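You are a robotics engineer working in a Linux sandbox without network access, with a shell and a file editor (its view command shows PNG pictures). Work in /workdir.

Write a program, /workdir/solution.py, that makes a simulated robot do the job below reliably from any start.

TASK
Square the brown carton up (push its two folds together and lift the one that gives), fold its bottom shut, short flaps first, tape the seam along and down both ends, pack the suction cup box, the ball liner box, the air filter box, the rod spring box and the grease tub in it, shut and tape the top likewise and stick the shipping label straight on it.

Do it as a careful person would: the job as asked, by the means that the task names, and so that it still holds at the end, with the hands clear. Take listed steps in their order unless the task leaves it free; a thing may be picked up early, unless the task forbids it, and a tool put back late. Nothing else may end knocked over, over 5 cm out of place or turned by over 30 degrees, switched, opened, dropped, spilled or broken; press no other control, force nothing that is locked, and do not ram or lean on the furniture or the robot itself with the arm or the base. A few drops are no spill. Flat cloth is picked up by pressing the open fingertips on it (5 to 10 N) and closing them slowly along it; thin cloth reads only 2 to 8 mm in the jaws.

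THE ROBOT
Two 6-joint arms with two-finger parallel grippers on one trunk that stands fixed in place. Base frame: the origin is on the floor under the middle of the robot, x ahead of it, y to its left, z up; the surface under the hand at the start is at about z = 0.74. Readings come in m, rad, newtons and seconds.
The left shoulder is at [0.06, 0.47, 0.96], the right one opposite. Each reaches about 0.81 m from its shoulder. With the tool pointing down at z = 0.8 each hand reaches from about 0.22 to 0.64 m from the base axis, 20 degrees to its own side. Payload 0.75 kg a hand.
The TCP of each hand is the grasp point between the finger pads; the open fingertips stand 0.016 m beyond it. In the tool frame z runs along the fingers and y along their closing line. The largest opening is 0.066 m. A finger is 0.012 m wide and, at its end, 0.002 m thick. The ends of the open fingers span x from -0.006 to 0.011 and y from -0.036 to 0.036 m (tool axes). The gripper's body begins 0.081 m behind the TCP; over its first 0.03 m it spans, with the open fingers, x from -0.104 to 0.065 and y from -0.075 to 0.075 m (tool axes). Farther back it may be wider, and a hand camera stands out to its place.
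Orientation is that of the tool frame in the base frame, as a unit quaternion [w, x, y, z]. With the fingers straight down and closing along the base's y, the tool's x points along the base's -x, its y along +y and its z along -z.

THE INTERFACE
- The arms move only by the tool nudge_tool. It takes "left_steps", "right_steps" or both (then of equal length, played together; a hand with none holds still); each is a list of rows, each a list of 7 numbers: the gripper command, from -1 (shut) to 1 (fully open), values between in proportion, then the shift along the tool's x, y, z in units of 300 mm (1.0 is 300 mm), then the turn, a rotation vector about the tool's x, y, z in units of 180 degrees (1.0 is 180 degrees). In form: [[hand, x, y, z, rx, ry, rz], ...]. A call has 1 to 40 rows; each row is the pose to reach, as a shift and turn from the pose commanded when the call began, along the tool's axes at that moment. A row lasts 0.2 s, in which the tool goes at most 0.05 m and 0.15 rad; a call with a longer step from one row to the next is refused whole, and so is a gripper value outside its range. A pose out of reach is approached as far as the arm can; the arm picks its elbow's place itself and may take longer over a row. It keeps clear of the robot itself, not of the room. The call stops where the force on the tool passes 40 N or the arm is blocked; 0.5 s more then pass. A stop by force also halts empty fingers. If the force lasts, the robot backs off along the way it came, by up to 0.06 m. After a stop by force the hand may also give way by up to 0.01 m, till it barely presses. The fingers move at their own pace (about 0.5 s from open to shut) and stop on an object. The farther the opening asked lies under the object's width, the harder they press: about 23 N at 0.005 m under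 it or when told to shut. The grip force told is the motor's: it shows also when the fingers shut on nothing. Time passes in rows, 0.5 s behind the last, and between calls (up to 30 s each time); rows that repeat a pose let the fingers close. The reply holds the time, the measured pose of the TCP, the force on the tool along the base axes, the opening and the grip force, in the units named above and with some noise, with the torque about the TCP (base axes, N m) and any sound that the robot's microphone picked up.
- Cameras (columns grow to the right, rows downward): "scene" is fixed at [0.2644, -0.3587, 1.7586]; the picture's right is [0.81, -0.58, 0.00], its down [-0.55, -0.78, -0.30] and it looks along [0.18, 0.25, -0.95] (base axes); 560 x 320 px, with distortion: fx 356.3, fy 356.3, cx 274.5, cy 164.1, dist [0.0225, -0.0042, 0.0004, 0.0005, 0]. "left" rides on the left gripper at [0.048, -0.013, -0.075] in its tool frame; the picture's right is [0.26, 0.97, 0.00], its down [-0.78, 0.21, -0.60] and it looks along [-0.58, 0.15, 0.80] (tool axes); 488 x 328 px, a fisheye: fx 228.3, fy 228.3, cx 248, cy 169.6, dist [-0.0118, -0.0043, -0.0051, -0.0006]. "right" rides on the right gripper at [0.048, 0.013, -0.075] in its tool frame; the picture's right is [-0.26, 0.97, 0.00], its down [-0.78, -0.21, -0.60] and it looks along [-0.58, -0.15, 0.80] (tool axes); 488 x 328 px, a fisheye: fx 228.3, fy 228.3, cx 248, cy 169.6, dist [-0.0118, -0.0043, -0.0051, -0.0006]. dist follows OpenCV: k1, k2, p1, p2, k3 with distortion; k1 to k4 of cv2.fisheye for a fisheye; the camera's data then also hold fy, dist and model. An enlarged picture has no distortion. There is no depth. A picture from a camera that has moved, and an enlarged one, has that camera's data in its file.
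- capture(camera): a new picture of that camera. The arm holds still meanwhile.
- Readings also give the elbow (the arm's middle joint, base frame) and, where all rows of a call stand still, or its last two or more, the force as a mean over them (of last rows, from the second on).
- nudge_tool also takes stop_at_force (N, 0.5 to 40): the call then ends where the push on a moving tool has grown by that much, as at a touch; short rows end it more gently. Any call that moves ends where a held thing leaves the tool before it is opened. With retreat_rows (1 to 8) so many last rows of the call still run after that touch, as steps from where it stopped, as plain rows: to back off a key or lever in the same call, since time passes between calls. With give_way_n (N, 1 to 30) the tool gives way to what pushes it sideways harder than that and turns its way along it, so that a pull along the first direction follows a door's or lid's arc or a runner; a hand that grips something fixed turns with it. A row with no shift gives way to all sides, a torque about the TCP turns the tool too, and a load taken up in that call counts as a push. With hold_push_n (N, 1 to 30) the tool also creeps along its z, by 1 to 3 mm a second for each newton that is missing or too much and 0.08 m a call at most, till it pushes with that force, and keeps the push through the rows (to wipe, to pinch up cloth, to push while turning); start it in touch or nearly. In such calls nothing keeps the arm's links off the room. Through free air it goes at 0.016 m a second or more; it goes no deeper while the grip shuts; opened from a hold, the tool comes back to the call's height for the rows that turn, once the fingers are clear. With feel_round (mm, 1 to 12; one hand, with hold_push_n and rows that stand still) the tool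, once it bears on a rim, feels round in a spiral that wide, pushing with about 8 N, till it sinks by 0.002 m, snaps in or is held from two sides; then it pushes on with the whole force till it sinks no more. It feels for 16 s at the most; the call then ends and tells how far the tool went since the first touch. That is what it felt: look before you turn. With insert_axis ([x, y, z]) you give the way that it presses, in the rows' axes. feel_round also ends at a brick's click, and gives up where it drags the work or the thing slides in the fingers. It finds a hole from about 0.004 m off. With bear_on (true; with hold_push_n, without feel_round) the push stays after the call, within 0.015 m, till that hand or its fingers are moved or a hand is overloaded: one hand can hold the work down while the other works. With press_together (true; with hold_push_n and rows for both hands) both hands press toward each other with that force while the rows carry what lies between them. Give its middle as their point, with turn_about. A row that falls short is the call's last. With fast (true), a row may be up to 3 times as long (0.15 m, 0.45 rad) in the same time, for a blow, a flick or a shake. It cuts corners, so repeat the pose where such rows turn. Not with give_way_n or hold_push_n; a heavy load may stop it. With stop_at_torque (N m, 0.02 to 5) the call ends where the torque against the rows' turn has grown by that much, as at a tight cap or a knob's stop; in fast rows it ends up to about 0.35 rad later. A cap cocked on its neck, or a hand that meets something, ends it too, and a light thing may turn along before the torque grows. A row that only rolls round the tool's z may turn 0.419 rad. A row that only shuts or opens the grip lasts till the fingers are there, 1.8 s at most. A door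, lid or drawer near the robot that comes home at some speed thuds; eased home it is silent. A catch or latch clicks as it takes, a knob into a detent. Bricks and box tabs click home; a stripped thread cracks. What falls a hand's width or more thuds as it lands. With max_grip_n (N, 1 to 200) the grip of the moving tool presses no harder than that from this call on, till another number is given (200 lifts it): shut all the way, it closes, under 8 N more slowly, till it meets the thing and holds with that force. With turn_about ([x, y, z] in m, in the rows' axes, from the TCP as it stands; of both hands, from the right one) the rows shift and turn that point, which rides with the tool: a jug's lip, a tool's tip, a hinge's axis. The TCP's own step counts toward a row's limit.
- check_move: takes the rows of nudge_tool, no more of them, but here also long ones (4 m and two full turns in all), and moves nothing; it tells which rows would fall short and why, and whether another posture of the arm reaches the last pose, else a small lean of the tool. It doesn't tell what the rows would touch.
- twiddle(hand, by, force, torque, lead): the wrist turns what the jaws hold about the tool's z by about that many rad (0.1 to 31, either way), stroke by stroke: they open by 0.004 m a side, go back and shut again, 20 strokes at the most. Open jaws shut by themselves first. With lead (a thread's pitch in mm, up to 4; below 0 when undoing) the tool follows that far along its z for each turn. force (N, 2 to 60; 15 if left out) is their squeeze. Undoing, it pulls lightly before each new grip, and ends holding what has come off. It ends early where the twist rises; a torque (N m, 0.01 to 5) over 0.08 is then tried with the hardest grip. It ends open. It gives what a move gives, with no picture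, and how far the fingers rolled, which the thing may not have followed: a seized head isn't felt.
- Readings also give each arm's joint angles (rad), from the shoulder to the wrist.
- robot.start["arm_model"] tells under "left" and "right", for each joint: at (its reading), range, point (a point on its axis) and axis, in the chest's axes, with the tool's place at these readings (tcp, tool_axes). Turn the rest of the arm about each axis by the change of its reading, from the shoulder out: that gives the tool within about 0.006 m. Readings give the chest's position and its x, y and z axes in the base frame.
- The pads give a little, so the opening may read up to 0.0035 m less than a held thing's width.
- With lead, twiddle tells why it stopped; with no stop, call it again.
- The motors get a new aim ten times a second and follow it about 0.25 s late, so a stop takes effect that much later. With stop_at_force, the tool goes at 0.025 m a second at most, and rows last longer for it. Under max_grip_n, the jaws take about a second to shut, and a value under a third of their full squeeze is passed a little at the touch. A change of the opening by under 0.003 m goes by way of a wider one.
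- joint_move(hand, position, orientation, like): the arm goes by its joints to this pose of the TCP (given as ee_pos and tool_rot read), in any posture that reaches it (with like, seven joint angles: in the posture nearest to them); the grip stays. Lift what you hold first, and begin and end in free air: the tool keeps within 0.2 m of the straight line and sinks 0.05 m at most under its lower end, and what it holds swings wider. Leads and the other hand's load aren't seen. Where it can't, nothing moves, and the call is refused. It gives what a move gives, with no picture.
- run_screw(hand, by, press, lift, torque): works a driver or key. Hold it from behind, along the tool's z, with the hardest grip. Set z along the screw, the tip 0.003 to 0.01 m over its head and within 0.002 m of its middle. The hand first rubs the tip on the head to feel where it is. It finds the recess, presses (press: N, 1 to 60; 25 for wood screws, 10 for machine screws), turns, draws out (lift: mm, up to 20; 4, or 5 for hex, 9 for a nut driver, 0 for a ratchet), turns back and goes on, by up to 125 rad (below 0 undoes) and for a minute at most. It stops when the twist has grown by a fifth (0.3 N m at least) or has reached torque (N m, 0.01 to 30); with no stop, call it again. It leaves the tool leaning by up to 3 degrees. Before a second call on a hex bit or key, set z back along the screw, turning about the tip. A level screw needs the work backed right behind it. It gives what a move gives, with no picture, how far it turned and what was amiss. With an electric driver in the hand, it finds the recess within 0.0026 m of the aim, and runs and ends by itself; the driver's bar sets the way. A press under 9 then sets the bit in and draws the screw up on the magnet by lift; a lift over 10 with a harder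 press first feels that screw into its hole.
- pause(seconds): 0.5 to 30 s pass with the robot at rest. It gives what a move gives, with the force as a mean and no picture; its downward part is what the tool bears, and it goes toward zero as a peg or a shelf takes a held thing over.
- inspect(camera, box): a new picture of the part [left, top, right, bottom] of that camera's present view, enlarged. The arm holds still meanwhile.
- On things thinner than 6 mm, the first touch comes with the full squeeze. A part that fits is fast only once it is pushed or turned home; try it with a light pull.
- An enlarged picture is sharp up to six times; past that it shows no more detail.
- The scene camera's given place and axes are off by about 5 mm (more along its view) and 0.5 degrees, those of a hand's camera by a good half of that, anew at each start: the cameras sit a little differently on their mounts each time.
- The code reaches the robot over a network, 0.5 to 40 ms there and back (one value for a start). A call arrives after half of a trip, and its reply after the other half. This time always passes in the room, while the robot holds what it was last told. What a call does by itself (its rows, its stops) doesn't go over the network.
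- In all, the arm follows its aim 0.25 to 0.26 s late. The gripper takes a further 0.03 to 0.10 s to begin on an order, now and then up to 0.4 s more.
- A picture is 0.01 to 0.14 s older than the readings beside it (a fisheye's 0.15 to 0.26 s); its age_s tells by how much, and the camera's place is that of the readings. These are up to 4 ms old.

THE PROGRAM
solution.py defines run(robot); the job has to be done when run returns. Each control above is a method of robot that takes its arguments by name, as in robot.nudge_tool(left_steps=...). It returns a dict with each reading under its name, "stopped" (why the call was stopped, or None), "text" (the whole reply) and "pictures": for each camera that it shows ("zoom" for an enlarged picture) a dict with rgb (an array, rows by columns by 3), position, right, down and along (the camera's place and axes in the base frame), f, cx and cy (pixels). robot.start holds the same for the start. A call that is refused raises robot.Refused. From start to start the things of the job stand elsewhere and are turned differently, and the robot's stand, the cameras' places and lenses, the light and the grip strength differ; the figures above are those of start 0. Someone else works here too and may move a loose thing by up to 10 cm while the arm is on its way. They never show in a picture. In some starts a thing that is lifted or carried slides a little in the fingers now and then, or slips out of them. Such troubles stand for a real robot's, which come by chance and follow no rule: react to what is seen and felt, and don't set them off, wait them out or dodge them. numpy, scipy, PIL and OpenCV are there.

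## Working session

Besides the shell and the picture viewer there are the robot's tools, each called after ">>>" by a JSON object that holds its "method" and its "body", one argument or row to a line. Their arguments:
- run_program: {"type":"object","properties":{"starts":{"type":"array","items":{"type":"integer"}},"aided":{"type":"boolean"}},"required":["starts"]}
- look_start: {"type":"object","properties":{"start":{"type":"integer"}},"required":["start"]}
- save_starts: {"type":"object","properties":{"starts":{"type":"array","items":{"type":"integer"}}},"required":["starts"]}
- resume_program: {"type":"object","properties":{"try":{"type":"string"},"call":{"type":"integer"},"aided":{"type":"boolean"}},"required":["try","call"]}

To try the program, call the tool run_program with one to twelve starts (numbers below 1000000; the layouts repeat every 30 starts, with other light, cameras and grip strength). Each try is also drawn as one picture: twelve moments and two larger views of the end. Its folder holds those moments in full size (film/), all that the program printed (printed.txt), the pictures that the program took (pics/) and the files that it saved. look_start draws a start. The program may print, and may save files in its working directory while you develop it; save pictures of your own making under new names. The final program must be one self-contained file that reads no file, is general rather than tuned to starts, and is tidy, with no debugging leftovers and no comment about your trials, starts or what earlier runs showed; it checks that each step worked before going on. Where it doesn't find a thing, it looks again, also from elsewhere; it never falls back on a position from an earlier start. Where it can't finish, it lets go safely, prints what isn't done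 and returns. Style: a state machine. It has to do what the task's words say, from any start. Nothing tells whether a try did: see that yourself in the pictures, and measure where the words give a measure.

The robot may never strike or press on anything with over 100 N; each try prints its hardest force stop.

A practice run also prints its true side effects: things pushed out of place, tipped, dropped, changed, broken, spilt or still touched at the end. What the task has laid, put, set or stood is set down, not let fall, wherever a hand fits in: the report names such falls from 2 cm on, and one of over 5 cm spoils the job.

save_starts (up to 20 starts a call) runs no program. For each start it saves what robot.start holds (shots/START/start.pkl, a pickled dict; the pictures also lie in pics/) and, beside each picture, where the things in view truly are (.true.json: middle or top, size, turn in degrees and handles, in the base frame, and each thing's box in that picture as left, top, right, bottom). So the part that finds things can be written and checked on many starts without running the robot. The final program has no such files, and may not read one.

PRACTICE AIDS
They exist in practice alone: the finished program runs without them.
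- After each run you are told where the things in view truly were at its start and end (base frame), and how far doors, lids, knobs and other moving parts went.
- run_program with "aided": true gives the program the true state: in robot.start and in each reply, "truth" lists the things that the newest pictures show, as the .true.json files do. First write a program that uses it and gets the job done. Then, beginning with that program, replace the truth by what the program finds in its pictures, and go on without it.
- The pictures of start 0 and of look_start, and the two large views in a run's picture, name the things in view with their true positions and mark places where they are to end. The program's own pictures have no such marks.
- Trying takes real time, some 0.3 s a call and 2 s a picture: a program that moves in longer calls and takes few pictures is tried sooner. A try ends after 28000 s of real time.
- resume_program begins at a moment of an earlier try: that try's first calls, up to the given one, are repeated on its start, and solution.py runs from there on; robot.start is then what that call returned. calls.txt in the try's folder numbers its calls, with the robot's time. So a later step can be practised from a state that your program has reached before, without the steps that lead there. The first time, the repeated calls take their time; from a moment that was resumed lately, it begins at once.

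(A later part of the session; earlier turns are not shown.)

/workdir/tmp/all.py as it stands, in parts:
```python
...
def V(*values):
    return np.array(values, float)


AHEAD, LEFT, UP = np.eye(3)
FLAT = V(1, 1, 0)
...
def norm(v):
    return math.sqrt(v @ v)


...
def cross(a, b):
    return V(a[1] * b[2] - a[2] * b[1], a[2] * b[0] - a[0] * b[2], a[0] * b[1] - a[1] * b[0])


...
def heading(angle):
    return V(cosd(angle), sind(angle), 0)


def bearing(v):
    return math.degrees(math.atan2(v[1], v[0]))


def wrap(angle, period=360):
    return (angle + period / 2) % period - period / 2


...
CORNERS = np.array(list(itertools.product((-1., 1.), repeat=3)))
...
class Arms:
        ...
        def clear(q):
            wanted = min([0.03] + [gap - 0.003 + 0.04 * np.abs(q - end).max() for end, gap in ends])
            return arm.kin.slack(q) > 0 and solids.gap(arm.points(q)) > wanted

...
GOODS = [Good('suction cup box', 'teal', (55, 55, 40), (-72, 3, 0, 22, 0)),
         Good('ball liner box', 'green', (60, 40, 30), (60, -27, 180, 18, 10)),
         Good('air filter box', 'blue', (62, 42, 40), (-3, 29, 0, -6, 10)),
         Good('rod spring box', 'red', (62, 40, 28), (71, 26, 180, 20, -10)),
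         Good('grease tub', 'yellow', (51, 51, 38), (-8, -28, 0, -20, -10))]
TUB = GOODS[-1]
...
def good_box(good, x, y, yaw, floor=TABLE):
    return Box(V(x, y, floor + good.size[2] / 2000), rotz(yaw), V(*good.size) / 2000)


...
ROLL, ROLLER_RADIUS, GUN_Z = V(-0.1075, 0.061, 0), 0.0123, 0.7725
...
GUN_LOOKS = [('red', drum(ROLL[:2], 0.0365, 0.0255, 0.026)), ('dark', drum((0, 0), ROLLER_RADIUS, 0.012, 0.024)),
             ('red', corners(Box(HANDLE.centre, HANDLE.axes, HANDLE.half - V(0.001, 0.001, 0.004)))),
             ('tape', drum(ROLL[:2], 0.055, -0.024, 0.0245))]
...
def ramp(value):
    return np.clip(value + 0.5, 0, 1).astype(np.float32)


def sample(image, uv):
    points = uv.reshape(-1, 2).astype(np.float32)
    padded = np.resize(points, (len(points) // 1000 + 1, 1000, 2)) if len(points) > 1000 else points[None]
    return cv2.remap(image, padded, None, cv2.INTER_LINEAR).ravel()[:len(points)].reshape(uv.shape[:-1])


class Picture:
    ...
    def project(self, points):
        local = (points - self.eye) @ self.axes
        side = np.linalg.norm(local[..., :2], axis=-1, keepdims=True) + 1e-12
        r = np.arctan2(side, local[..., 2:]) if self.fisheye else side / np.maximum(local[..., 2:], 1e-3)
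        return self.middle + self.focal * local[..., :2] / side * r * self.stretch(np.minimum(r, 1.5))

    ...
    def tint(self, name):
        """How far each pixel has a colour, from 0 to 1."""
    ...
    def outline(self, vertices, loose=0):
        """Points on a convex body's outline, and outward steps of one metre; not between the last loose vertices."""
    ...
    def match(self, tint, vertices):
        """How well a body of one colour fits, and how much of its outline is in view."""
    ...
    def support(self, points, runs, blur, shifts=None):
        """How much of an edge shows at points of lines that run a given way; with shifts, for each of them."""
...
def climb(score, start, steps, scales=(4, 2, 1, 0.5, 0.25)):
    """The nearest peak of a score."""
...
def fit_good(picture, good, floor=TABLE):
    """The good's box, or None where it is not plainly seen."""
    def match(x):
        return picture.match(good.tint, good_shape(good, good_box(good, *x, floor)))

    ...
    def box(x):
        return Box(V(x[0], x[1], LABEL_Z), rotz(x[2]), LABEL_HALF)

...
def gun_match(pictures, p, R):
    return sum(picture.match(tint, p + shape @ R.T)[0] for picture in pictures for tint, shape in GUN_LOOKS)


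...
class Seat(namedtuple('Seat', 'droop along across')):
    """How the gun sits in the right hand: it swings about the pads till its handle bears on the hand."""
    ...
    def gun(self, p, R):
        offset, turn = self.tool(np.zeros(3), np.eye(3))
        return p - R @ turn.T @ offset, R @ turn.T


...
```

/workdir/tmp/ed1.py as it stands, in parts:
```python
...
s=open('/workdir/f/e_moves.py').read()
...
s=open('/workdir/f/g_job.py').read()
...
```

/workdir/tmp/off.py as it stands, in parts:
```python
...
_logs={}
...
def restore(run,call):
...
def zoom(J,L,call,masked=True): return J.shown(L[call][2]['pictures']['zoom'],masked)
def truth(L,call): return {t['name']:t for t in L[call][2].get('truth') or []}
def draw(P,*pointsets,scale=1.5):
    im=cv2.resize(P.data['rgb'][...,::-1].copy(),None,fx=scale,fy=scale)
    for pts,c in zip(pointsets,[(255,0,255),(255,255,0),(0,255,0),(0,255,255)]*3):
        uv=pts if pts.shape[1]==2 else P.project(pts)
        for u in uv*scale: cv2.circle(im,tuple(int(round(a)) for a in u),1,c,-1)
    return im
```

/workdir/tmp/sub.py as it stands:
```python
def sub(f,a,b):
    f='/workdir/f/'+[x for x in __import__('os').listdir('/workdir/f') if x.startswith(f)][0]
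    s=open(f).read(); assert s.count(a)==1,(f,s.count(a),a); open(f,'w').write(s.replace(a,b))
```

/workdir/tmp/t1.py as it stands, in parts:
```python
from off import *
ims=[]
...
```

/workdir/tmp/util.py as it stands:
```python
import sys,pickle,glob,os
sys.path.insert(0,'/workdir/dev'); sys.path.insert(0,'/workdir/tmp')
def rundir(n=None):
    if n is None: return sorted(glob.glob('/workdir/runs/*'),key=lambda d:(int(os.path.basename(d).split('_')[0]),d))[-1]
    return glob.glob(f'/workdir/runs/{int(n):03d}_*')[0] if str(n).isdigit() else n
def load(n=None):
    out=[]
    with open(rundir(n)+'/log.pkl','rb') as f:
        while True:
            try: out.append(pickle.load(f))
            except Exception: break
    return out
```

View /workdir/tmp/a.png

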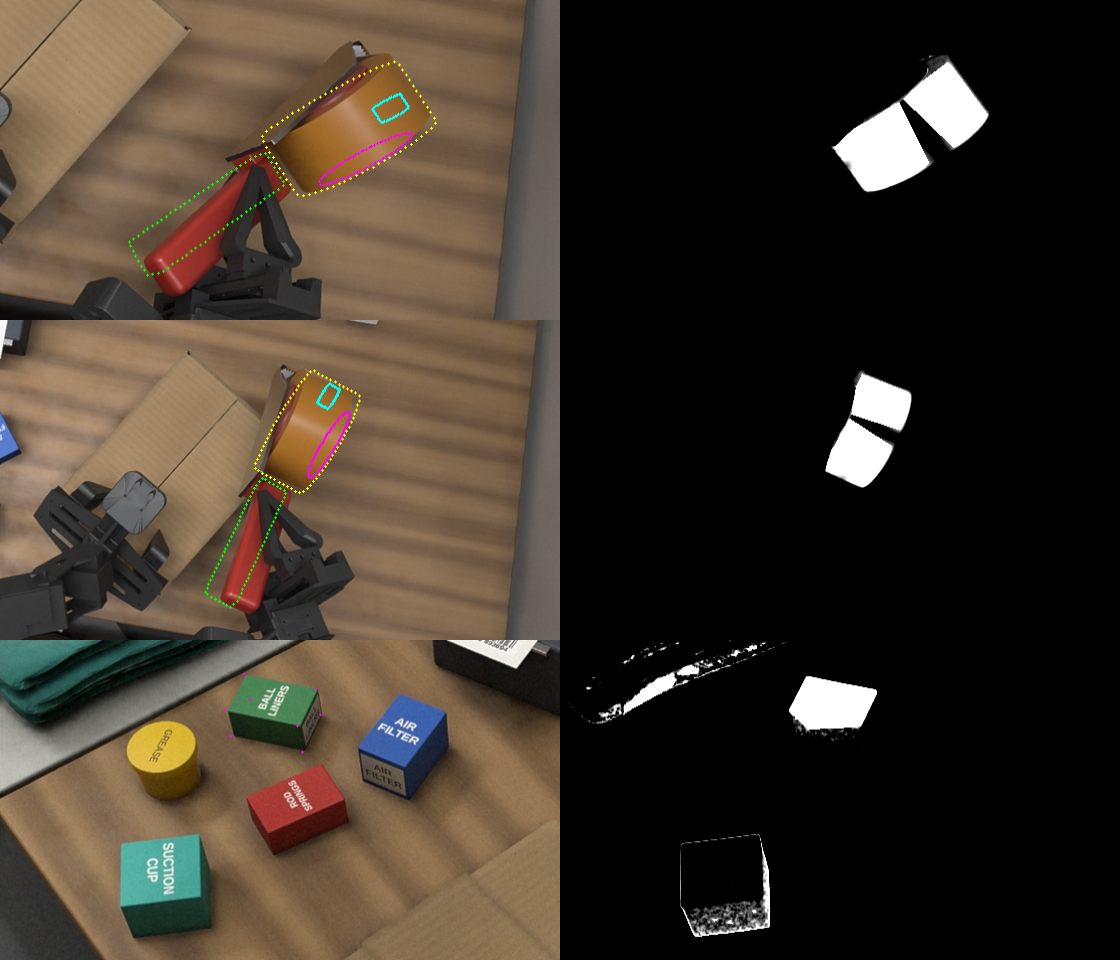

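```bash
cd /workdir/tmp; cat > ed4.py <<'EOF'
from sub import sub
sub('d_','''    def tint(self, name):
        """How far each pixel has a colour, from 0 to 1."""
        if name not in self.cache:''','''    def tint(self, name, slack=0):
        """How far each pixel has a colour, from 0 to 1; with slack, also as it looks in the shade."""
        if (name, slack) not in self.cache:''')
sub('d_',"level = ramp((tolerance - abs(wrap(np.degrees(np.arctan2(b, a)) - hue))) / 8) * ramp((strength - least) / 0.2)",
 "off = abs(wrap(np.degrees(np.arctan2(b, a)) - hue + slack / 2))\n                level = ramp((tolerance + slack - off) / 8) * ramp((strength - least) / 0.2)")
sub('d_',"""            self.cache[name] = level
        return self.cache[name]
""","""            self.cache[name, slack] = level
        return self.cache[name, slack]
""")
sub('d_',"level, free = self.tint(tint), sample(self.free, points)","level, free = self.tint(tint, SHADE.get(tint, 0)), sample(self.free, points)")
sub('d_',"sample(self.tint(tint), points - 4 * step) * free","sample(self.tint(tint, SHADE.get(tint, 0)), points - 4 * step) * free")
sub('d_',"DEPTHS = ","SHADE = {'teal': 14, 'green': 16}\nDEPTHS = ")
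sub('d_',"""            if seen > 0.55 and score > 0.4 * seen:
""","""            box = good_box(good, *x, floor)
            lid = picture.project(box.centre + (CORNERS * box.half * V(0.6, 0.6, 0)) @ box.axes.T + UP * box.half[2])
            if seen > 0.55 and score > 0.35 * seen and sample(picture.tint(good.tint), lid).mean() > 0.5:
""")
EOF
python3 ed4.py; cat > t2.py <<'EOF'
from off import *
import time
for call in (221,225):
    J,L=restore('067_start9',call); P=zoom(J,L,call); tool=J.arms.right.pose; T=truth(L,call)['red tape gun']
    def score(x): return gun_match([P], *Seat(*x).gun(*tool))
    st=max((V(d,a,c) for d in range(30,71,2) for a in (-0.203,-0.195,-0.187) for c in (-0.009,-0.003,0.003,0.009)),key=score)
    b=climb(score,st,V(0.5,0.001,0.001)); p,R=Seat(*b).gun(*tool)
    print(b,score(b),[np.round(P.match(t,p+s@R.T),2) for t,s in GUN_LOOKS], p+R@(ROLL-V(0.0345,0.0077,0))-T['centre'], bearing(R[:,0])-T['yaw'])
bad=0;n=0;E=[]
for d in sorted(glob.glob('/workdir/runs/06[3-7]_*')):
    run=os.path.basename(d)
    for line in open(d+'/out.txt'):
        if 'SEE goods' in line:
            call=int(line.split()[0])
            if call<60: continue
            try: J,L=restore(run,call)
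            except Exception as e: break
            if L[call][0]!='inspect': continue
            P=zoom(J,L,call); T=truth(L,call)
            if P.focal[0]>1800: continue
            for g in GOODS:
                if g.name in T:
                    b=fit_good(P,g); n+=1
                    if b is None: bad+=1; print(run,call,g.tint,'none',T[g.name]['centre'])
                    else: E.append((b.centre-T[g.name]['centre'])[:2]*1000); 
                    if b is not None and (norm(E[-1])>9 or (g!=TUB and abs(wrap(bearing(b.axes[:,0])-T[g.name]['yaw']-90,90 if g.tint=='teal' else 180))>5)): print(run,call,g.tint,E[-1],bearing(b.axes[:,0]),T[g.name]['yaw'])
    _logs.clear()
print(n,bad,np.mean(E,0),np.std(E,0))
J,L=restore('067_start18',82); P=zoom(J,L,82); print([fit_good(P,g).centre for g in GOODS])
EOF
sed -i 's/^from off import \*/from off import *\nfrom off import _logs/' t2.py; timeout 500 python3 t2.py
```

```text
[58.875 -0.193  0.003] 0.5220476 [array([0., 1.], dtype=float32), array([0.3, 1. ], dtype=float32), array([0.15, 0.33], dtype=float32), array([0.07, 0.93], dtype=float32)] [0.006 0.013 0.003] 8.143139326797694
[59.375 -0.19   0.003] 0.5558054 [array([0., 1.], dtype=float32), array([0.29, 1.  ], dtype=float32), array([0.18, 0.35], dtype=float32), array([0.08, 0.95], dtype=float32)] [-0.004  0.016  0.003] 8.321984491040691
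063_start15 73 teal [ 6.314 -7.027] 56.5 -32.0
063_start15 73 green [ 8.907 -4.318] 157.5 69.0
063_start15 73 red [ 8.307 -6.045] 77.5 -12.0
063_start15 73 yellow [ 7.614 -5.585] 0.0 117.0
063_start15 95 teal [ 6.271 -6.876] 56.5 -32.0
063_start15 95 green [ 8.651 -4.173] 158.0 69.0
063_start15 95 blue [ 7.353 -6.704] -0.5 89.0
063_start15 95 red [ 8.429 -5.817] 77.5 -12.0
063_start15 95 yellow [ 7.512 -5.7  ] 0.0 117.0
063_start15 104 teal [ 6.355 -7.087] 56.5 -32.0
063_start15 104 green [ 8.989 -4.51 ] 158.0 69.0
063_start15 104 blue [ 7.339 -6.648] -1.0 89.0
063_start15 104 red [ 8.318 -6.108] 77.5 -12.0
063_start15 104 yellow [ 7.621 -5.629] 0.0 117.0
063_start15 116 teal [ 6.273 -6.886] 56.5 -32.0
063_start15 116 green [ 8.66  -4.173] 158.0 69.0
063_start15 116 blue [ 7.34  -6.443] 0.0 89.0
063_start15 116 red [ 8.323 -6.054] 77.0 -12.0
063_start15 116 yellow [ 7.5   -5.712] 0.0 117.0
063_start15 130 teal [ 6.356 -7.094] 56.5 -32.0
063_start15 130 green [ 8.98  -4.493] 157.5 69.0
063_start15 130 blue [ 7.341 -6.64 ] -0.5 89.0
063_start15 130 red [ 8.318 -5.858] 77.5 -12.0
063_start15 130 yellow [ 7.619 -5.766] 0.0 117.0
063_start15 156 teal [ 6.251 -6.87 ] 56.5 -32.0
063_start15 156 green [ 8.66  -4.173] 158.0 69.0
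063_start15 156 blue [ 7.307 -6.808] -1.0 89.0
063_start15 156 red [ 8.316 -6.038] 77.5 -12.0
063_start15 156 yellow [ 7.512 -5.717] 0.0 117.0
063_start15 169 teal [ 6.257 -6.873] 56.5 -32.0
063_start15 169 green [ 8.656 -4.218] 158.0 69.0
063_start15 169 blue [ 7.301 -6.755] -1.0 89.0
063_start15 169 red [ 8.323 -6.054] 77.5 -12.0
063_start15 169 yellow [ 7.452 -5.704] 0.0 117.0
063_start15 181 teal [ 6.257 -6.873] 56.5 -32.0
063_start15 181 green [ 8.641 -4.164] 158.0 69.0
063_start15 181 blue [ 7.34  -6.443] 0.0 89.0
063_start15 181 red [ 8.31  -6.037] 77.5 -12.0
063_start15 181 yellow [ 7.436 -5.653] 0.0 117.0
063_start15 205 teal [ 6.257 -6.873] 56.5 -32.0
063_start15 205 green [ 8.632 -4.161] 158.0 69.0
063_start15 205 blue [ 7.338 -6.698] -1.0 89.0
063_start15 205 red [ 8.316 -6.038] 77.5 -12.0
063_start15 205 yellow [ 7.523 -5.662] 0.0 117.0
063_start15 229 teal [ 6.257 -6.873] 56.5 -32.0
063_start15 229 green [ 8.647 -4.195] 158.0 69.0
063_start15 229 blue [ 7.375 -6.724] -1.0 89.0
063_start15 229 red [ 8.316 -6.038] 77.5 -12.0
063_start15 229 yellow [ 7.486 -5.714] 0.0 117.0
067_start10 70 teal [7.93  6.295] 53.5 -36.0
067_start7 76 teal [-12.495   6.894] 35.0 -147.0
067_start7 76 green [-10.55    4.201] 105.5 -165.0
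067_start7 76 blue [-10.786   7.319] 41.0 -50.0
067_start7 76 red [-11.926   5.3  ] 128.0 -143.0
067_start7 76 yellow [-10.041   5.769] 0.0 85.0
067_start7 108 teal [-11.806   7.012] 34.5 -147.0
067_start7 108 green [-9.986  4.23 ] 105.5 -165.0
067_start7 108 blue [-10.136   7.197] 40.5 -50.0
067_start7 108 red [-11.107   5.755] 128.5 -143.0
067_start7 108 yellow [-9.373  5.832] 0.0 85.0
067_start7 127 teal [-11.855   7.17 ] 34.5 -147.0
067_start7 127 green [-10.021   4.431] 105.5 -165.0
067_start7 127 blue [-10.193   7.208] 41.0 -50.0
067_start7 127 red [-11.139   5.894] 128.5 -143.0
067_start7 127 yellow [-10.004   5.854] 0.0 86.0
067_start7 136 teal [-11.675   7.345] 35.0 -147.0
067_start7 136 green [-10.01    4.511] 105.5 -165.0
067_start7 136 blue [-10.037   7.428] 40.5 -50.0
067_start7 136 red [-11.162   5.761] 128.0 -143.0
067_start7 136 yellow [-10.279   5.603] 0.0 86.0
067_start7 166 teal [-11.746   7.3  ] 35.0 -147.0
067_start7 166 green [-10.036   4.449] 105.5 -165.0
067_start7 166 blue [-10.21    7.203] 41.0 -50.0
067_start7 166 red [-11.146   5.901] 128.5 -143.0
067_start7 166 yellow [-10.245   5.552] 0.0 86.0
525 0 [-1.453 -0.615] [4.687 2.865]
[array([0.334, 0.118, 0.76 ]), array([0.484, 0.216, 0.755]), array([0.54 , 0.122, 0.76 ]), array([0.446, 0.124, 0.754]), array([0.39 , 0.219, 0.759])]
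```

```bash
cd /workdir/tmp; cat > t3.py <<'EOF'
from off import *
ring=np.array([heading(a) for a in range(0,360,4)])
def rims(P,p,R):
    eye=(P.eye-p)@R-ROLL; pts=[];runs=[]
    for z in (-0.024,0.0245):
        shown=(ring@eye>0.055)|((eye[2]-z)*z>0)
        pts.append(ROLL+0.055*ring[shown]+UP*z); runs.append(np.cross(UP,ring[shown]))
    side=np.argsort(np.abs(ring@eye-0.055))
    a=bearing(eye); 
    for s in (1,-1):
        h=heading(a+s*math.degrees(math.acos(0.055/norm(eye*FLAT))))
        pts.append(ROLL+0.055*h+np.linspace(-0.022,0.022,12)[:,None]*UP); runs.append(np.tile(UP,(12,1)))
    return p+np.vstack(pts)@R.T,np.vstack(runs)@R.T
ims=[]
for call in (221,225):
    J,L=restore('067_start9',call); P=zoom(J,L,call); P2=zoom(J,L,call,False); tool=J.arms.right.pose; T=truth(L,call)['red tape gun']
    def parts(x,blur=1.5):
        p,R=Seat(*x).gun(*tool)
        return P2.support(*rims(P,p,R),blur).mean(), P2.match('red',p+GUN_LOOKS[2][1]@R.T)[0], P2.match('tape',p+GUN_LOOKS[3][1]@R.T)[0]
    def score(x): return sum(parts(x))
    st=max((V(d,a,c) for d in range(30,71,2) for a in (-0.203,-0.195,-0.187) for c in (-0.009,-0.003,0.003,0.009)),key=score)
    b=climb(score,st,V(0.5,0.001,0.001)); p,R=Seat(*b).gun(*tool)
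    print(st,b,parts(b), p+R@(ROLL-V(0.0345,0.0077,0))-T['centre'], bearing(R[:,0])-T['yaw'])
    ims.append(draw(P,rims(P,p,R)[0],P.outline(p+GUN_LOOKS[2][1]@R.T)[0],scale=1.3))
cv2.imwrite('a.png',np.hstack(ims))
EOF
python3 t3.py
```

```text
[52.    -0.195 -0.009] [52.    -0.197 -0.009] (np.float32(0.58331543), np.float32(0.4253797), np.float32(0.2536374)) [-0.003 -0.002  0.   ] 0.8265963910235499
[52.    -0.195 -0.009] [53.25  -0.196 -0.01 ] (np.float32(0.54005367), np.float32(0.5863206), np.float32(0.23792931)) [-0.002 -0.002 -0.   ] 1.7873062437752285
```

View /workdir/tmp/a.png

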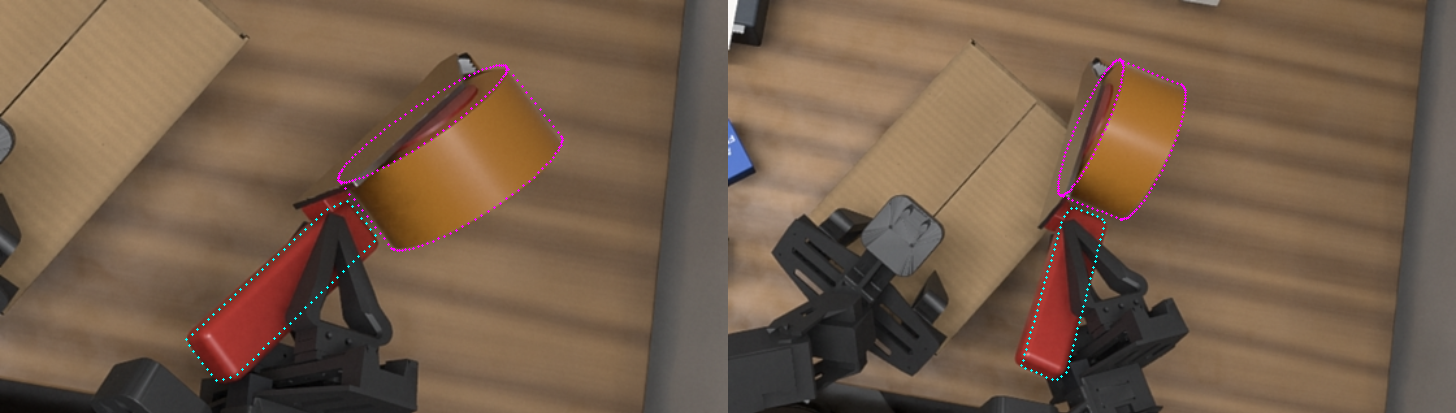

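```bash
cd /workdir; wc -l f/*.py; cat f/a_geometry.py f/b_arms.py
```

```text
   141 f/a_geometry.py
   315 f/b_arms.py
   123 f/c_things.py
   403 f/d_vision.py
   353 f/e_moves.py
   333 f/f_bench.py
   420 f/g_job.py
   154 f/z_dev.py
  2242 total
"""Square up a flat carton, fold and tape its bottom, pack it, shut and tape its top, and label it.

Lengths are in metres and angles in degrees (joint angles in radians), all in the robot's base frame.
A pose is (position, axes). A key is a pose, then perhaps a grip opening, then perhaps a force to push with there.
"""
import itertools
import math
from collections import Counter, namedtuple

import cv2
import numpy as np
from scipy.optimize import least_squares
from scipy.spatial.transform import Rotation


class Trouble(Exception):
    """A step could not be carried out as planned."""


# ---------------------------------------------------------------- geometry

def V(*values):
    return np.array(values, float)


AHEAD, LEFT, UP = np.eye(3)
FLAT = V(1, 1, 0)
TABLE = 0.74


def norm(v):
    return math.sqrt(v @ v)


def unit(v):
    return v / norm(v)


def cosd(angle):
    return math.cos(math.radians(angle))


def sind(angle):
    return math.sin(math.radians(angle))


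def cross(a, b):
    return V(a[1] * b[2] - a[2] * b[1], a[2] * b[0] - a[0] * b[2], a[0] * b[1] - a[1] * b[0])


def rmat(vector):
    return cv2.Rodrigues(np.asarray(vector, float))[0]


def rvec(R):
    return Rotation.from_matrix(R).as_rotvec()


def rot(axis, angle):
    return rmat(unit(axis) * math.radians(angle))


def rotz(angle):
    return rot(UP, angle)


def heading(angle):
    return V(cosd(angle), sind(angle), 0)


def bearing(v):
    return math.degrees(math.atan2(v[1], v[0]))


def wrap(angle, period=360):
    return (angle + period / 2) % period - period / 2


def frame(z, x):
    """Axes with the given z, and with x as near to the given direction as it can be."""
    y = unit(cross(z, x))
    return np.column_stack([cross(y, unit(z)), y, unit(z)])


def leaning(toward, angle, x):
    """Axes of a tool that points down while its body leans toward a level direction."""
    return frame(-UP * cosd(angle) - unit(toward) * sind(angle), x)


def raised(key, height):
    return (key[0] + UP * height, *key[1:])


Box = namedtuple('Box', 'centre axes half')
CORNERS = np.array(list(itertools.product((-1., 1.), repeat=3)))


def block(x, y, z, scale=1.0):
    """A box that spans these ranges."""
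    ends = np.array([x, y, z], float) * scale
    return Box(ends.mean(1), np.eye(3), np.abs(ends[:, 1] - ends[:, 0]) / 2)


def placed(boxes, p, R):
    return [Box(p + R @ b.centre, R @ b.axes, b.half) for b in boxes]


def corners(box):
    return box.centre + (CORNERS * box.half) @ box.axes.T


def skin(box, step):
    """Points all over the faces of a box."""
    grid = np.stack(np.meshgrid(*[np.linspace(-h, h, int(2 * h / step) + 2) for h in box.half], indexing='ij'), -1)
    outer = np.ones(grid.shape[:3], bool)
    outer[1:-1, 1:-1, 1:-1] = False
    return box.centre + grid[outer] @ box.axes.T


class Solids:
    """Boxes against which many points or lines of sight are tested at once."""

    def __init__(self, boxes):
        self.centre, self.axes, self.half = (np.array(part) for part in zip(*boxes))

    def gap(self, points):
        """The least distance from the points to any box; below zero inside one."""
        middle = points.mean(0)
        spread = np.linalg.norm(points - middle, axis=1).max()
        rough = (np.abs((middle - self.centre)[:, None] @ self.axes)[:, 0] - self.half).max(1)
        near = rough <= max(rough.min(), spread + 0.05)
        out = np.abs((points - self.centre[near, None]) @ self.axes[near]) - self.half[near, None]
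        return float((np.linalg.norm(np.maximum(out, 0), axis=2) + np.minimum(out.max(2), 0)).min())

    def hide(self, points, eye, margin=0.0):
        """For each point, whether a box stands between it and the eye."""
        start = (points - self.centre[:, None]) @ self.axes
        way = (eye - points) @ self.axes + 1e-12
        reach = np.sign(way) * (self.half + margin)[:, None]
        enter, leave = ((-reach - start) / way).max(2), ((reach - start) / way).min(2)
        return ((leave > np.maximum(enter, 0)) & (enter < 1)).any(0)


# ---------------------------------------------------------------- the arms

HANDS = ('left', 'right')
OTHER = {'left': 'right', 'right': 'left'}
OPEN = 0.066
LEFT_SHOULDER = V(0.06, 0.47, 0.96)
WAIST_TORQUE = 9.6
TIP = V(0.0025, 0, 0.016)                               # the fingertips in the tool frame
SAG = V(0.013, 0.003, 0.003, 0.015, 0.015, 0.03)            # rad that a joint yields to 1 N m
STICK = V(0.003, 0.010, 0.006, 0.0015, 0.0015, 0.004)   # rad that a joint loses to friction
PALM = [block(*spans, scale=0.001) for spans in (
    ((-19, 19), (-75, 75), (-81, -100)), ((19, 62), (-26, 26), (-70, -92)), ((-115, -60), (-25, 25), (-92, -140)),
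    ((-60, -19), (-15, 15), (-85, -115)), ((-30, 30), (-32, 32), (-100, -230)))]
PALM_POINTS = np.vstack([skin(box, step) for box, step in zip(PALM, (0.015, 0.015, 0.018, 0.02, 0.035))])
FINGER_POINTS = np.vstack([[V(x, y, 16 - 61 * s) / 1000 for s in np.linspace(0, 1, 8)
                            for x in np.linspace(-1.5 - 19 * s, 6 + 22 * s, 3) for y in (6 * s, 2 + 22 * s)],
                           skin(block((-20, 29), (6, 24), (-45, -81), 0.001), 0.02)])
LINK_POINTS = 0.036 * np.vstack([np.eye(3), -np.eye(3), CORNERS / math.sqrt(3)])
PLATFORM = block((-0.4, 0.19), (-0.6, 0.6), (0, 0.83))


def tip_at(point, R, opening=None, tip=TIP):
    """The key that puts the fingertips on a point."""
    return (point - R @ tip, R) if opening is None else (point - R @ tip, R, opening)


def hand_points(p, R, opening):
    finger = FINGER_POINTS + LEFT * opening / 2
    return p + np.vstack([PALM_POINTS, finger, finger * V(1, -1, 1)]) @ R.T


class Kinematics:
    """A waist, a shoulder, an elbow and a spherical wrist."""
    JOINTS = [0, 1, 3, 4, 5, 6]

    def __init__(self, model, chest):
        at, points, self.limits = (np.array(model[key])[self.JOINTS] for key in ('at', 'point', 'range'))
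        mirror = model['axis'][0][2]
        self.sign = V(mirror, 1, 1, mirror, 1, mirror)
        self.shoulder = points[1] + chest
        self.upper = (rmat(UP * mirror * at[0]) @ rmat(LEFT * at[1])).T @ (points[2] - points[1]) * V(1, 0, 1)
        self.fore, self.hand = norm(points[4] - points[2]), norm(model['tcp'] - points[4])

    def chain(self, q):
        """The tool's pose, a point on each joint's axis, and the axes."""
        q = q * self.sign
        waist = rmat(UP * q[0])
        elbow = self.shoulder + waist @ rmat(LEFT * q[1]) @ self.upper
        fore = waist @ rmat(LEFT * (q[1] + q[2]))
        wrist = elbow + self.fore * fore[:, 2]
        bent = fore @ rmat(UP * q[3]) @ rmat(LEFT * q[4])
        R = bent @ rmat(UP * q[5])
        points = np.array([self.shoulder, self.shoulder, elbow, (elbow + 2 * wrist) / 3, wrist, wrist + 0.105 * R[:, 2]])
        axes = np.array([UP, waist[:, 1], waist[:, 1], fore[:, 2], bent[:, 1], R[:, 2]]) * self.sign[:, None]
        return wrist + self.hand * R[:, 2], R, points, axes

    def pose(self, q):
        return self.chain(q)[:2]

    def postures(self, p, R):
        """The postures with the elbow up that reach a pose: one for each way that the wrist can bend."""
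        w = p - self.hand * R[:, 2] - self.shoulder
        upper, offset = norm(self.upper), math.atan2(self.upper[0], self.upper[2])
        c = (w @ w - upper ** 2 - self.fore ** 2) / (2 * upper * self.fore)
        if abs(c) > 0.975:
            return []
        waist, elbow = math.atan2(w[1], w[0]), math.acos(c) + offset
        lift = math.acos(w[2] / norm(w)) - math.atan2(self.fore * math.sqrt(1 - c * c), upper + self.fore * c) - offset
        M = (rmat(UP * waist) @ rmat(LEFT * (lift + elbow))).T @ R
        bend = math.acos(min(1, max(-1, M[2, 2])))
        found = [self.sign * V(waist, lift, elbow, math.atan2(s * M[1, 2], s * M[0, 2]), s * bend,
                               math.atan2(s * M[2, 1], -s * M[2, 0])) for s in (1, -1)]
        return [q for q in found if self.slack(q) > 0]

    def slack(self, q):
        """How far the posture is from the nearest joint limit."""
        return min((q - self.limits[:, 0]).min(), (self.limits[:, 1] - q).min()) - 0.06

    def ease(self, q):
        """How far the posture is from a limit, a straight elbow or a straight wrist, up to plenty."""
        return min(self.slack(q), q[2] - 0.42, abs(q[4]) - 0.15, 0.5)

    def nearest(self, p, R, q):
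        return min(self.postures(p, R), key=lambda other: np.abs(other - q).sum(), default=None)

    def torques(self, q, push):
        """What the arm's weight and the answer to a push of the tool ask of each joint."""
        p, R, points, axes = self.chain(q)
        masses = ((0.8, 0.3 * points[1] + 0.7 * points[2]), (0.33, 0.45 * points[2] + 0.55 * points[3]),
                  (0.4, (points[3] + points[4]) / 2), (0.1, (points[4] + points[5]) / 2),
                  (0.55, p - R @ V(0.008, 0, 0.115)))
        torque = (np.cross(push, p - points) * axes).sum(1)
        for n, (mass, centre) in enumerate(masses, 2):
            lever = centre - points[:n]
            torque[:n] += 9.81 * mass * (lever[:, 0] * axes[:n, 1] - lever[:, 1] * axes[:n, 0])
        return torque


class Arm:
    """One arm: its readings, the errors of its joints, and what it was last told."""

    def __init__(self, name, start):
        self.name = name
        self.kin = Kinematics(start['arm_model'][name], V(*start['chest position']))
        self.offsets = np.zeros(6)      # true joint angles less the readings
        self.load = []                  # boxes that it carries, in the tool frame
        self.read(start)
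        self.give_up_aim(sagging=True)
        self.opening = self.width

    def read(self, reply):
        name = self.name
        self.read_pose = V(*reply[name + '_ee_pos']), Rotation.from_quat(np.roll(reply[name + '_tool_rot'], -1)).as_matrix()
        self.angles = V(*reply[name + '_joint angles'])[Kinematics.JOINTS]
        self.width, self.force = reply[name + '_grip_width'], V(*reply[name + '_force'])

    def give_up_aim(self, sagging=False):
        """Take the present posture as the aim, as the robot does when a move ends early."""
        self.stick, self.trim, self.push = np.zeros(6), np.zeros(6), np.zeros(3)
        self.aim = self.angles + self.offsets
        self.told = self.command(self.aim) if sagging else self.read_pose

    def command(self, q):
        """The pose to ask for, so that the soft joints come to rest in the true posture q."""
        q = q - self.offsets
        return self.kin.pose(q - SAG * self.kin.torques(q, self.push) + self.stick + self.trim)

    def rows(self, plan):
        """The rows of one call for a plan, as far as they turn the tool by less than half a turn."""
        p0, R0 = self.told
        rows = ([min(1.0, 2 * opening / OPEN - 1), *((p - p0) @ R0 / 0.3).tolist(), *(rvec(R0.T @ R) / math.pi).tolist()]
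                for (p, R), opening, _ in plan)
        return list(itertools.takewhile(lambda row: math.hypot(*row[4:]) < 0.9, rows))

    @property
    def pose(self):
        (p, R), (p0, R0), (p1, R1) = self.read_pose, self.kin.pose(self.angles), self.kin.pose(self.angles + self.offsets)
        return p + p1 - p0, R1 @ R0.T @ R

    @property
    def goal(self):
        return self.kin.pose(self.aim)

    @property
    def tip(self):
        p, R = self.pose
        return p + R @ TIP

    @property
    def lag(self):
        """How far the tool is held off its goal."""
        return self.pose[0] - self.goal[0]

    def points(self, q, opening=None):
        """Points on the hand, the back of the elbow, the forearm and the load in a posture."""
        p, R, joints, axes = self.kin.chain(q)
        parts = [hand_points(p, R, self.opening if opening is None else opening),
                 joints[2] + 0.06 * cross(unit(joints[2] - joints[1]), axes[1]) + LINK_POINTS]
        parts += [joints[2] + (joints[4] - joints[2]) * share + LINK_POINTS for share in np.linspace(0, 1, 6)]
        return np.vstack(parts + [p + skin(box, 0.03) @ R.T for box in self.load])

    def strength(self, point, direction):
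        """How hard the waist can push there in a level direction."""
        return WAIST_TORQUE / max(0.3, abs(cross(point - self.kin.shoulder, direction)[2]))

    def boxes(self, q=None, bare=False):
        p, R, joints, axes = self.kin.chain(self.aim if q is None else q)
        fingers = [block(x, (s * self.width / 2, s * (self.width / 2 + thick)), z) for s in (1, -1)
                   for x, thick, z in (((-0.01, 0.018), 0.012, (-0.015, 0.016)), ((-0.02, 0.029), 0.024, (-0.081, -0.015)))]
        links = [Box((a + b) / 2, frame(b - a, axes[1]), V(width, 0.035, norm(b - a) / 2 + 0.03))
                 for a, b, width in ((joints[1], joints[2], 0.055), (joints[2], joints[4], 0.04))]
        return placed(PALM + fingers + ([] if bare else self.load), p, R) + links

    def follow(self, keys, q, step=0.25):
        """The postures along keys from the posture q on, or None where the arm cannot follow them."""
        way = []
        for p, R, *_ in keys:
            p0, R0 = self.kin.pose(q)
            turn = rvec(R @ R0.T)
            count = math.ceil(max(norm(p - p0) / 0.2, norm(turn), 1e-6) / step)
            for share in np.arange(1, count + 1) / count:
                last, q = q, self.kin.nearest(p0 + share * (p - p0), rmat(share * turn) @ R0, q)
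                if q is None or np.abs(q - last).max() > 1.0:
                    return None
            way.append(q)
        return way


class Arms:
    """Both arms, moved in true coordinates."""

    def __init__(self, robot):
        self.robot = robot
        self.left, self.right = Arm('left', robot.start), Arm('right', robot.start)
        self.shoulders, self.heard = (self.left.kin.shoulder, self.right.kin.shoulder), []

    def __getitem__(self, hand):
        return getattr(self, hand)

    def call(self, hands, control, **arguments):
        """Run a control of the robot; a move that ends early is a Trouble."""
        try:
            reply = getattr(self.robot, control)(**arguments)
        except self.robot.Refused as refusal:
            raise Trouble(f'{control} was refused: {refusal}') from refusal
        self.left.read(reply)
        self.right.read(reply)
        lines = reply['text'].split('\n')
        self.heard += [sound for line in lines if line.startswith('heard: ') for sound in line[7:].split(', ')]
        short = [line for line in lines if 'out of reach' in line]
        if reply['stopped'] or short:
            for hand in hands:
                self[hand].give_up_aim(sagging=not reply['stopped'])
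            raise Trouble(reply['stopped'] or short[0])

    def move(self, speed=0.12, turn=0.6, hold=0, **ways):
        """Move one hand or both through keys along straight lines; they pass their n-th keys together."""
        ways = {hand: [way] if isinstance(way, tuple) else list(way) for hand, way in ways.items()}
        count = max(map(len, ways.values()))
        for hand, way in ways.items():
            keys = [(*self[hand].goal, self[hand].opening, self[hand].push)]
            for key in way + way[-1:] * (count - len(way)):
                keys.append((*key, *(keys[-1][2], np.zeros(3))[len(key) - 2:]))
            ways[hand] = keys
        spans = np.max([[max(norm(b[0] - a[0]) / speed, norm(rvec(b[1] @ a[1].T)) / turn, norm(b[3] - a[3]) / 12, 1e-3)
                         for a, b in zip(way, way[1:])] for way in ways.values()], axis=0)
        times = np.r_[0, np.cumsum(spans)]
        ticks = math.ceil(times[-1] / 0.2)
        phases = np.interp(np.r_[np.arange(1, ticks + 1) / ticks, np.ones(hold)] * times[-1], times, np.arange(count + 1))
        plans = {hand: self.plan(self[hand], way, phases) for hand, way in ways.items()}
        while any(plans.values()):
            rows = {hand: self[hand].rows(plan[:40]) for hand, plan in plans.items()}
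            count = min(map(len, rows.values()))
            for hand, plan in plans.items():
                self[hand].opening = plan[count - 1][1]
            self.call(plans, 'nudge_tool', **{hand + '_steps': part[:count] for hand, part in rows.items()})
            for hand, plan in plans.items():
                self[hand].told, _, self[hand].aim = plan[count - 1]
                del plan[:count]

    @staticmethod
    def plan(arm, keys, phases):
        """For each row: the pose to ask for, the opening and the true posture."""
        q, rows = arm.aim, []
        for phase in phases:
            n = min(len(keys) - 2, max(0, math.ceil(phase - 1e-9) - 1))
            (p0, R0, _, push0), (p1, R1, opening, push1), share = keys[n], keys[n + 1], phase - n
            last, q = q, arm.kin.nearest(p0 + share * (p1 - p0), rmat(share * rvec(R1 @ R0.T)) @ R0, q)
            if q is None or np.abs(q - last).max() > 0.9:
                raise Trouble(f'the {arm.name} hand cannot reach {p1.round(3)}')
            arm.stick, arm.push = np.clip(arm.stick + 2 * (q - last), -STICK, STICK), push0 + share * (push1 - push0)
            rows.append((arm.command(q), float(opening), q))
        return rows

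    def grip(self, hand, opening, rows=4):
        self.move(**{hand: (*self[hand].goal, opening)}, hold=rows - 1)

    def settle(self, *hands):
        """Take out what the hands lag in free air."""
        for arm in map(self.__getitem__, hands):
            arm.trim = arm.trim + arm.aim - arm.angles - arm.offsets
        self.move(**{hand: self[hand].goal for hand in hands}, hold=1)

    def swing(self, hand, posture, step=1.5):
        """Go to a posture along the straight line between the joint angles, in shorter steps where the robot declines."""
        arm = self[hand]
        start = arm.aim
        count = math.ceil(np.abs(posture - start).max() / step + 1e-9)
        for n in range(1, count + 1):
            q = start + (posture - start) * n / count
            if n < count and abs(q[4]) < 0.25:
                q[4] = math.copysign(0.25, posture[4])
            arm.stick, arm.trim, arm.push = STICK * np.sign(q - arm.aim), np.zeros(6), np.zeros(3)
            p, R = arm.command(q)
            try:
                self.call([hand], 'joint_move', hand=hand, position=p.tolist(), like=np.insert(q - arm.offsets, 2, 0).tolist(),
                          orientation=np.roll(Rotation.from_matrix(R).as_quat(), 1).tolist())
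            except Trouble as trouble:
                if step < 0.5 or not trouble.__cause__:
                    raise
                return self.swing(hand, posture, step / 2)
            arm.told, arm.aim = (p, R), q

    def glide(self, hand, posture):
        """The same at a gentle pace, with the wrist bent as it is."""
        arm = self[hand]
        count = math.ceil(np.abs(posture - arm.aim).max() / 0.12 + 1e-9)
        self.move(**{hand: [arm.kin.pose(q) for q in np.linspace(arm.aim, posture, count + 1)[1:]]}, speed=0.15, turn=0.5)

    def route(self, hand, posture, obstacles):
        """Postures that lead to this one clear of the obstacles and of the other arm."""
        arm = self[hand]
        solids = Solids(obstacles + self[OTHER[hand]].boxes())
        ends = [(q, solids.gap(arm.points(q))) for q in (arm.aim, posture)]

        def clear(q):
            wanted = min([0.03] + [gap - 0.003 + 0.04 * np.abs(q - end).max() for end, gap in ends])
            return arm.kin.slack(q) > 0 and solids.gap(arm.points(q)) > wanted

        def open_line(a, b):
            return all(map(clear, np.linspace(a, b, int(np.abs(a - b).max() / 0.05) + 2)[1:]))

        lifts = [V(0, -lift, 0, 0, 0, 0) for lift in (0, 0.15, 0.3, 0.5, 0.75, 1.0)]
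        starts = [arm.aim + lift for lift in lifts if open_line(arm.aim, arm.aim + lift)]
        goals = [posture + lift for lift in lifts if open_line(posture, posture + lift)]
        ways = sorted(([a, b] for a in starts for b in goals), key=lambda way: -way[0][1] - way[1][1])
        chance = np.random.default_rng(0)
        ways += [[a, (a + b) / 2 + chance.normal(0, V(0.4, 0.4, 0.4, 0.6, 0.5, 0.6)), b] for a, b in ways[:8] * 25]
        for way in ways:
            if all(map(clear, way)) and all(map(open_line, way, way[1:])):
                way = [arm.aim] + way + [posture]
                return [b for a, b in zip(way, way[1:]) if np.abs(a - b).max() > 1e-6]
        raise Trouble(f'there is no free way for the {hand} hand')
```

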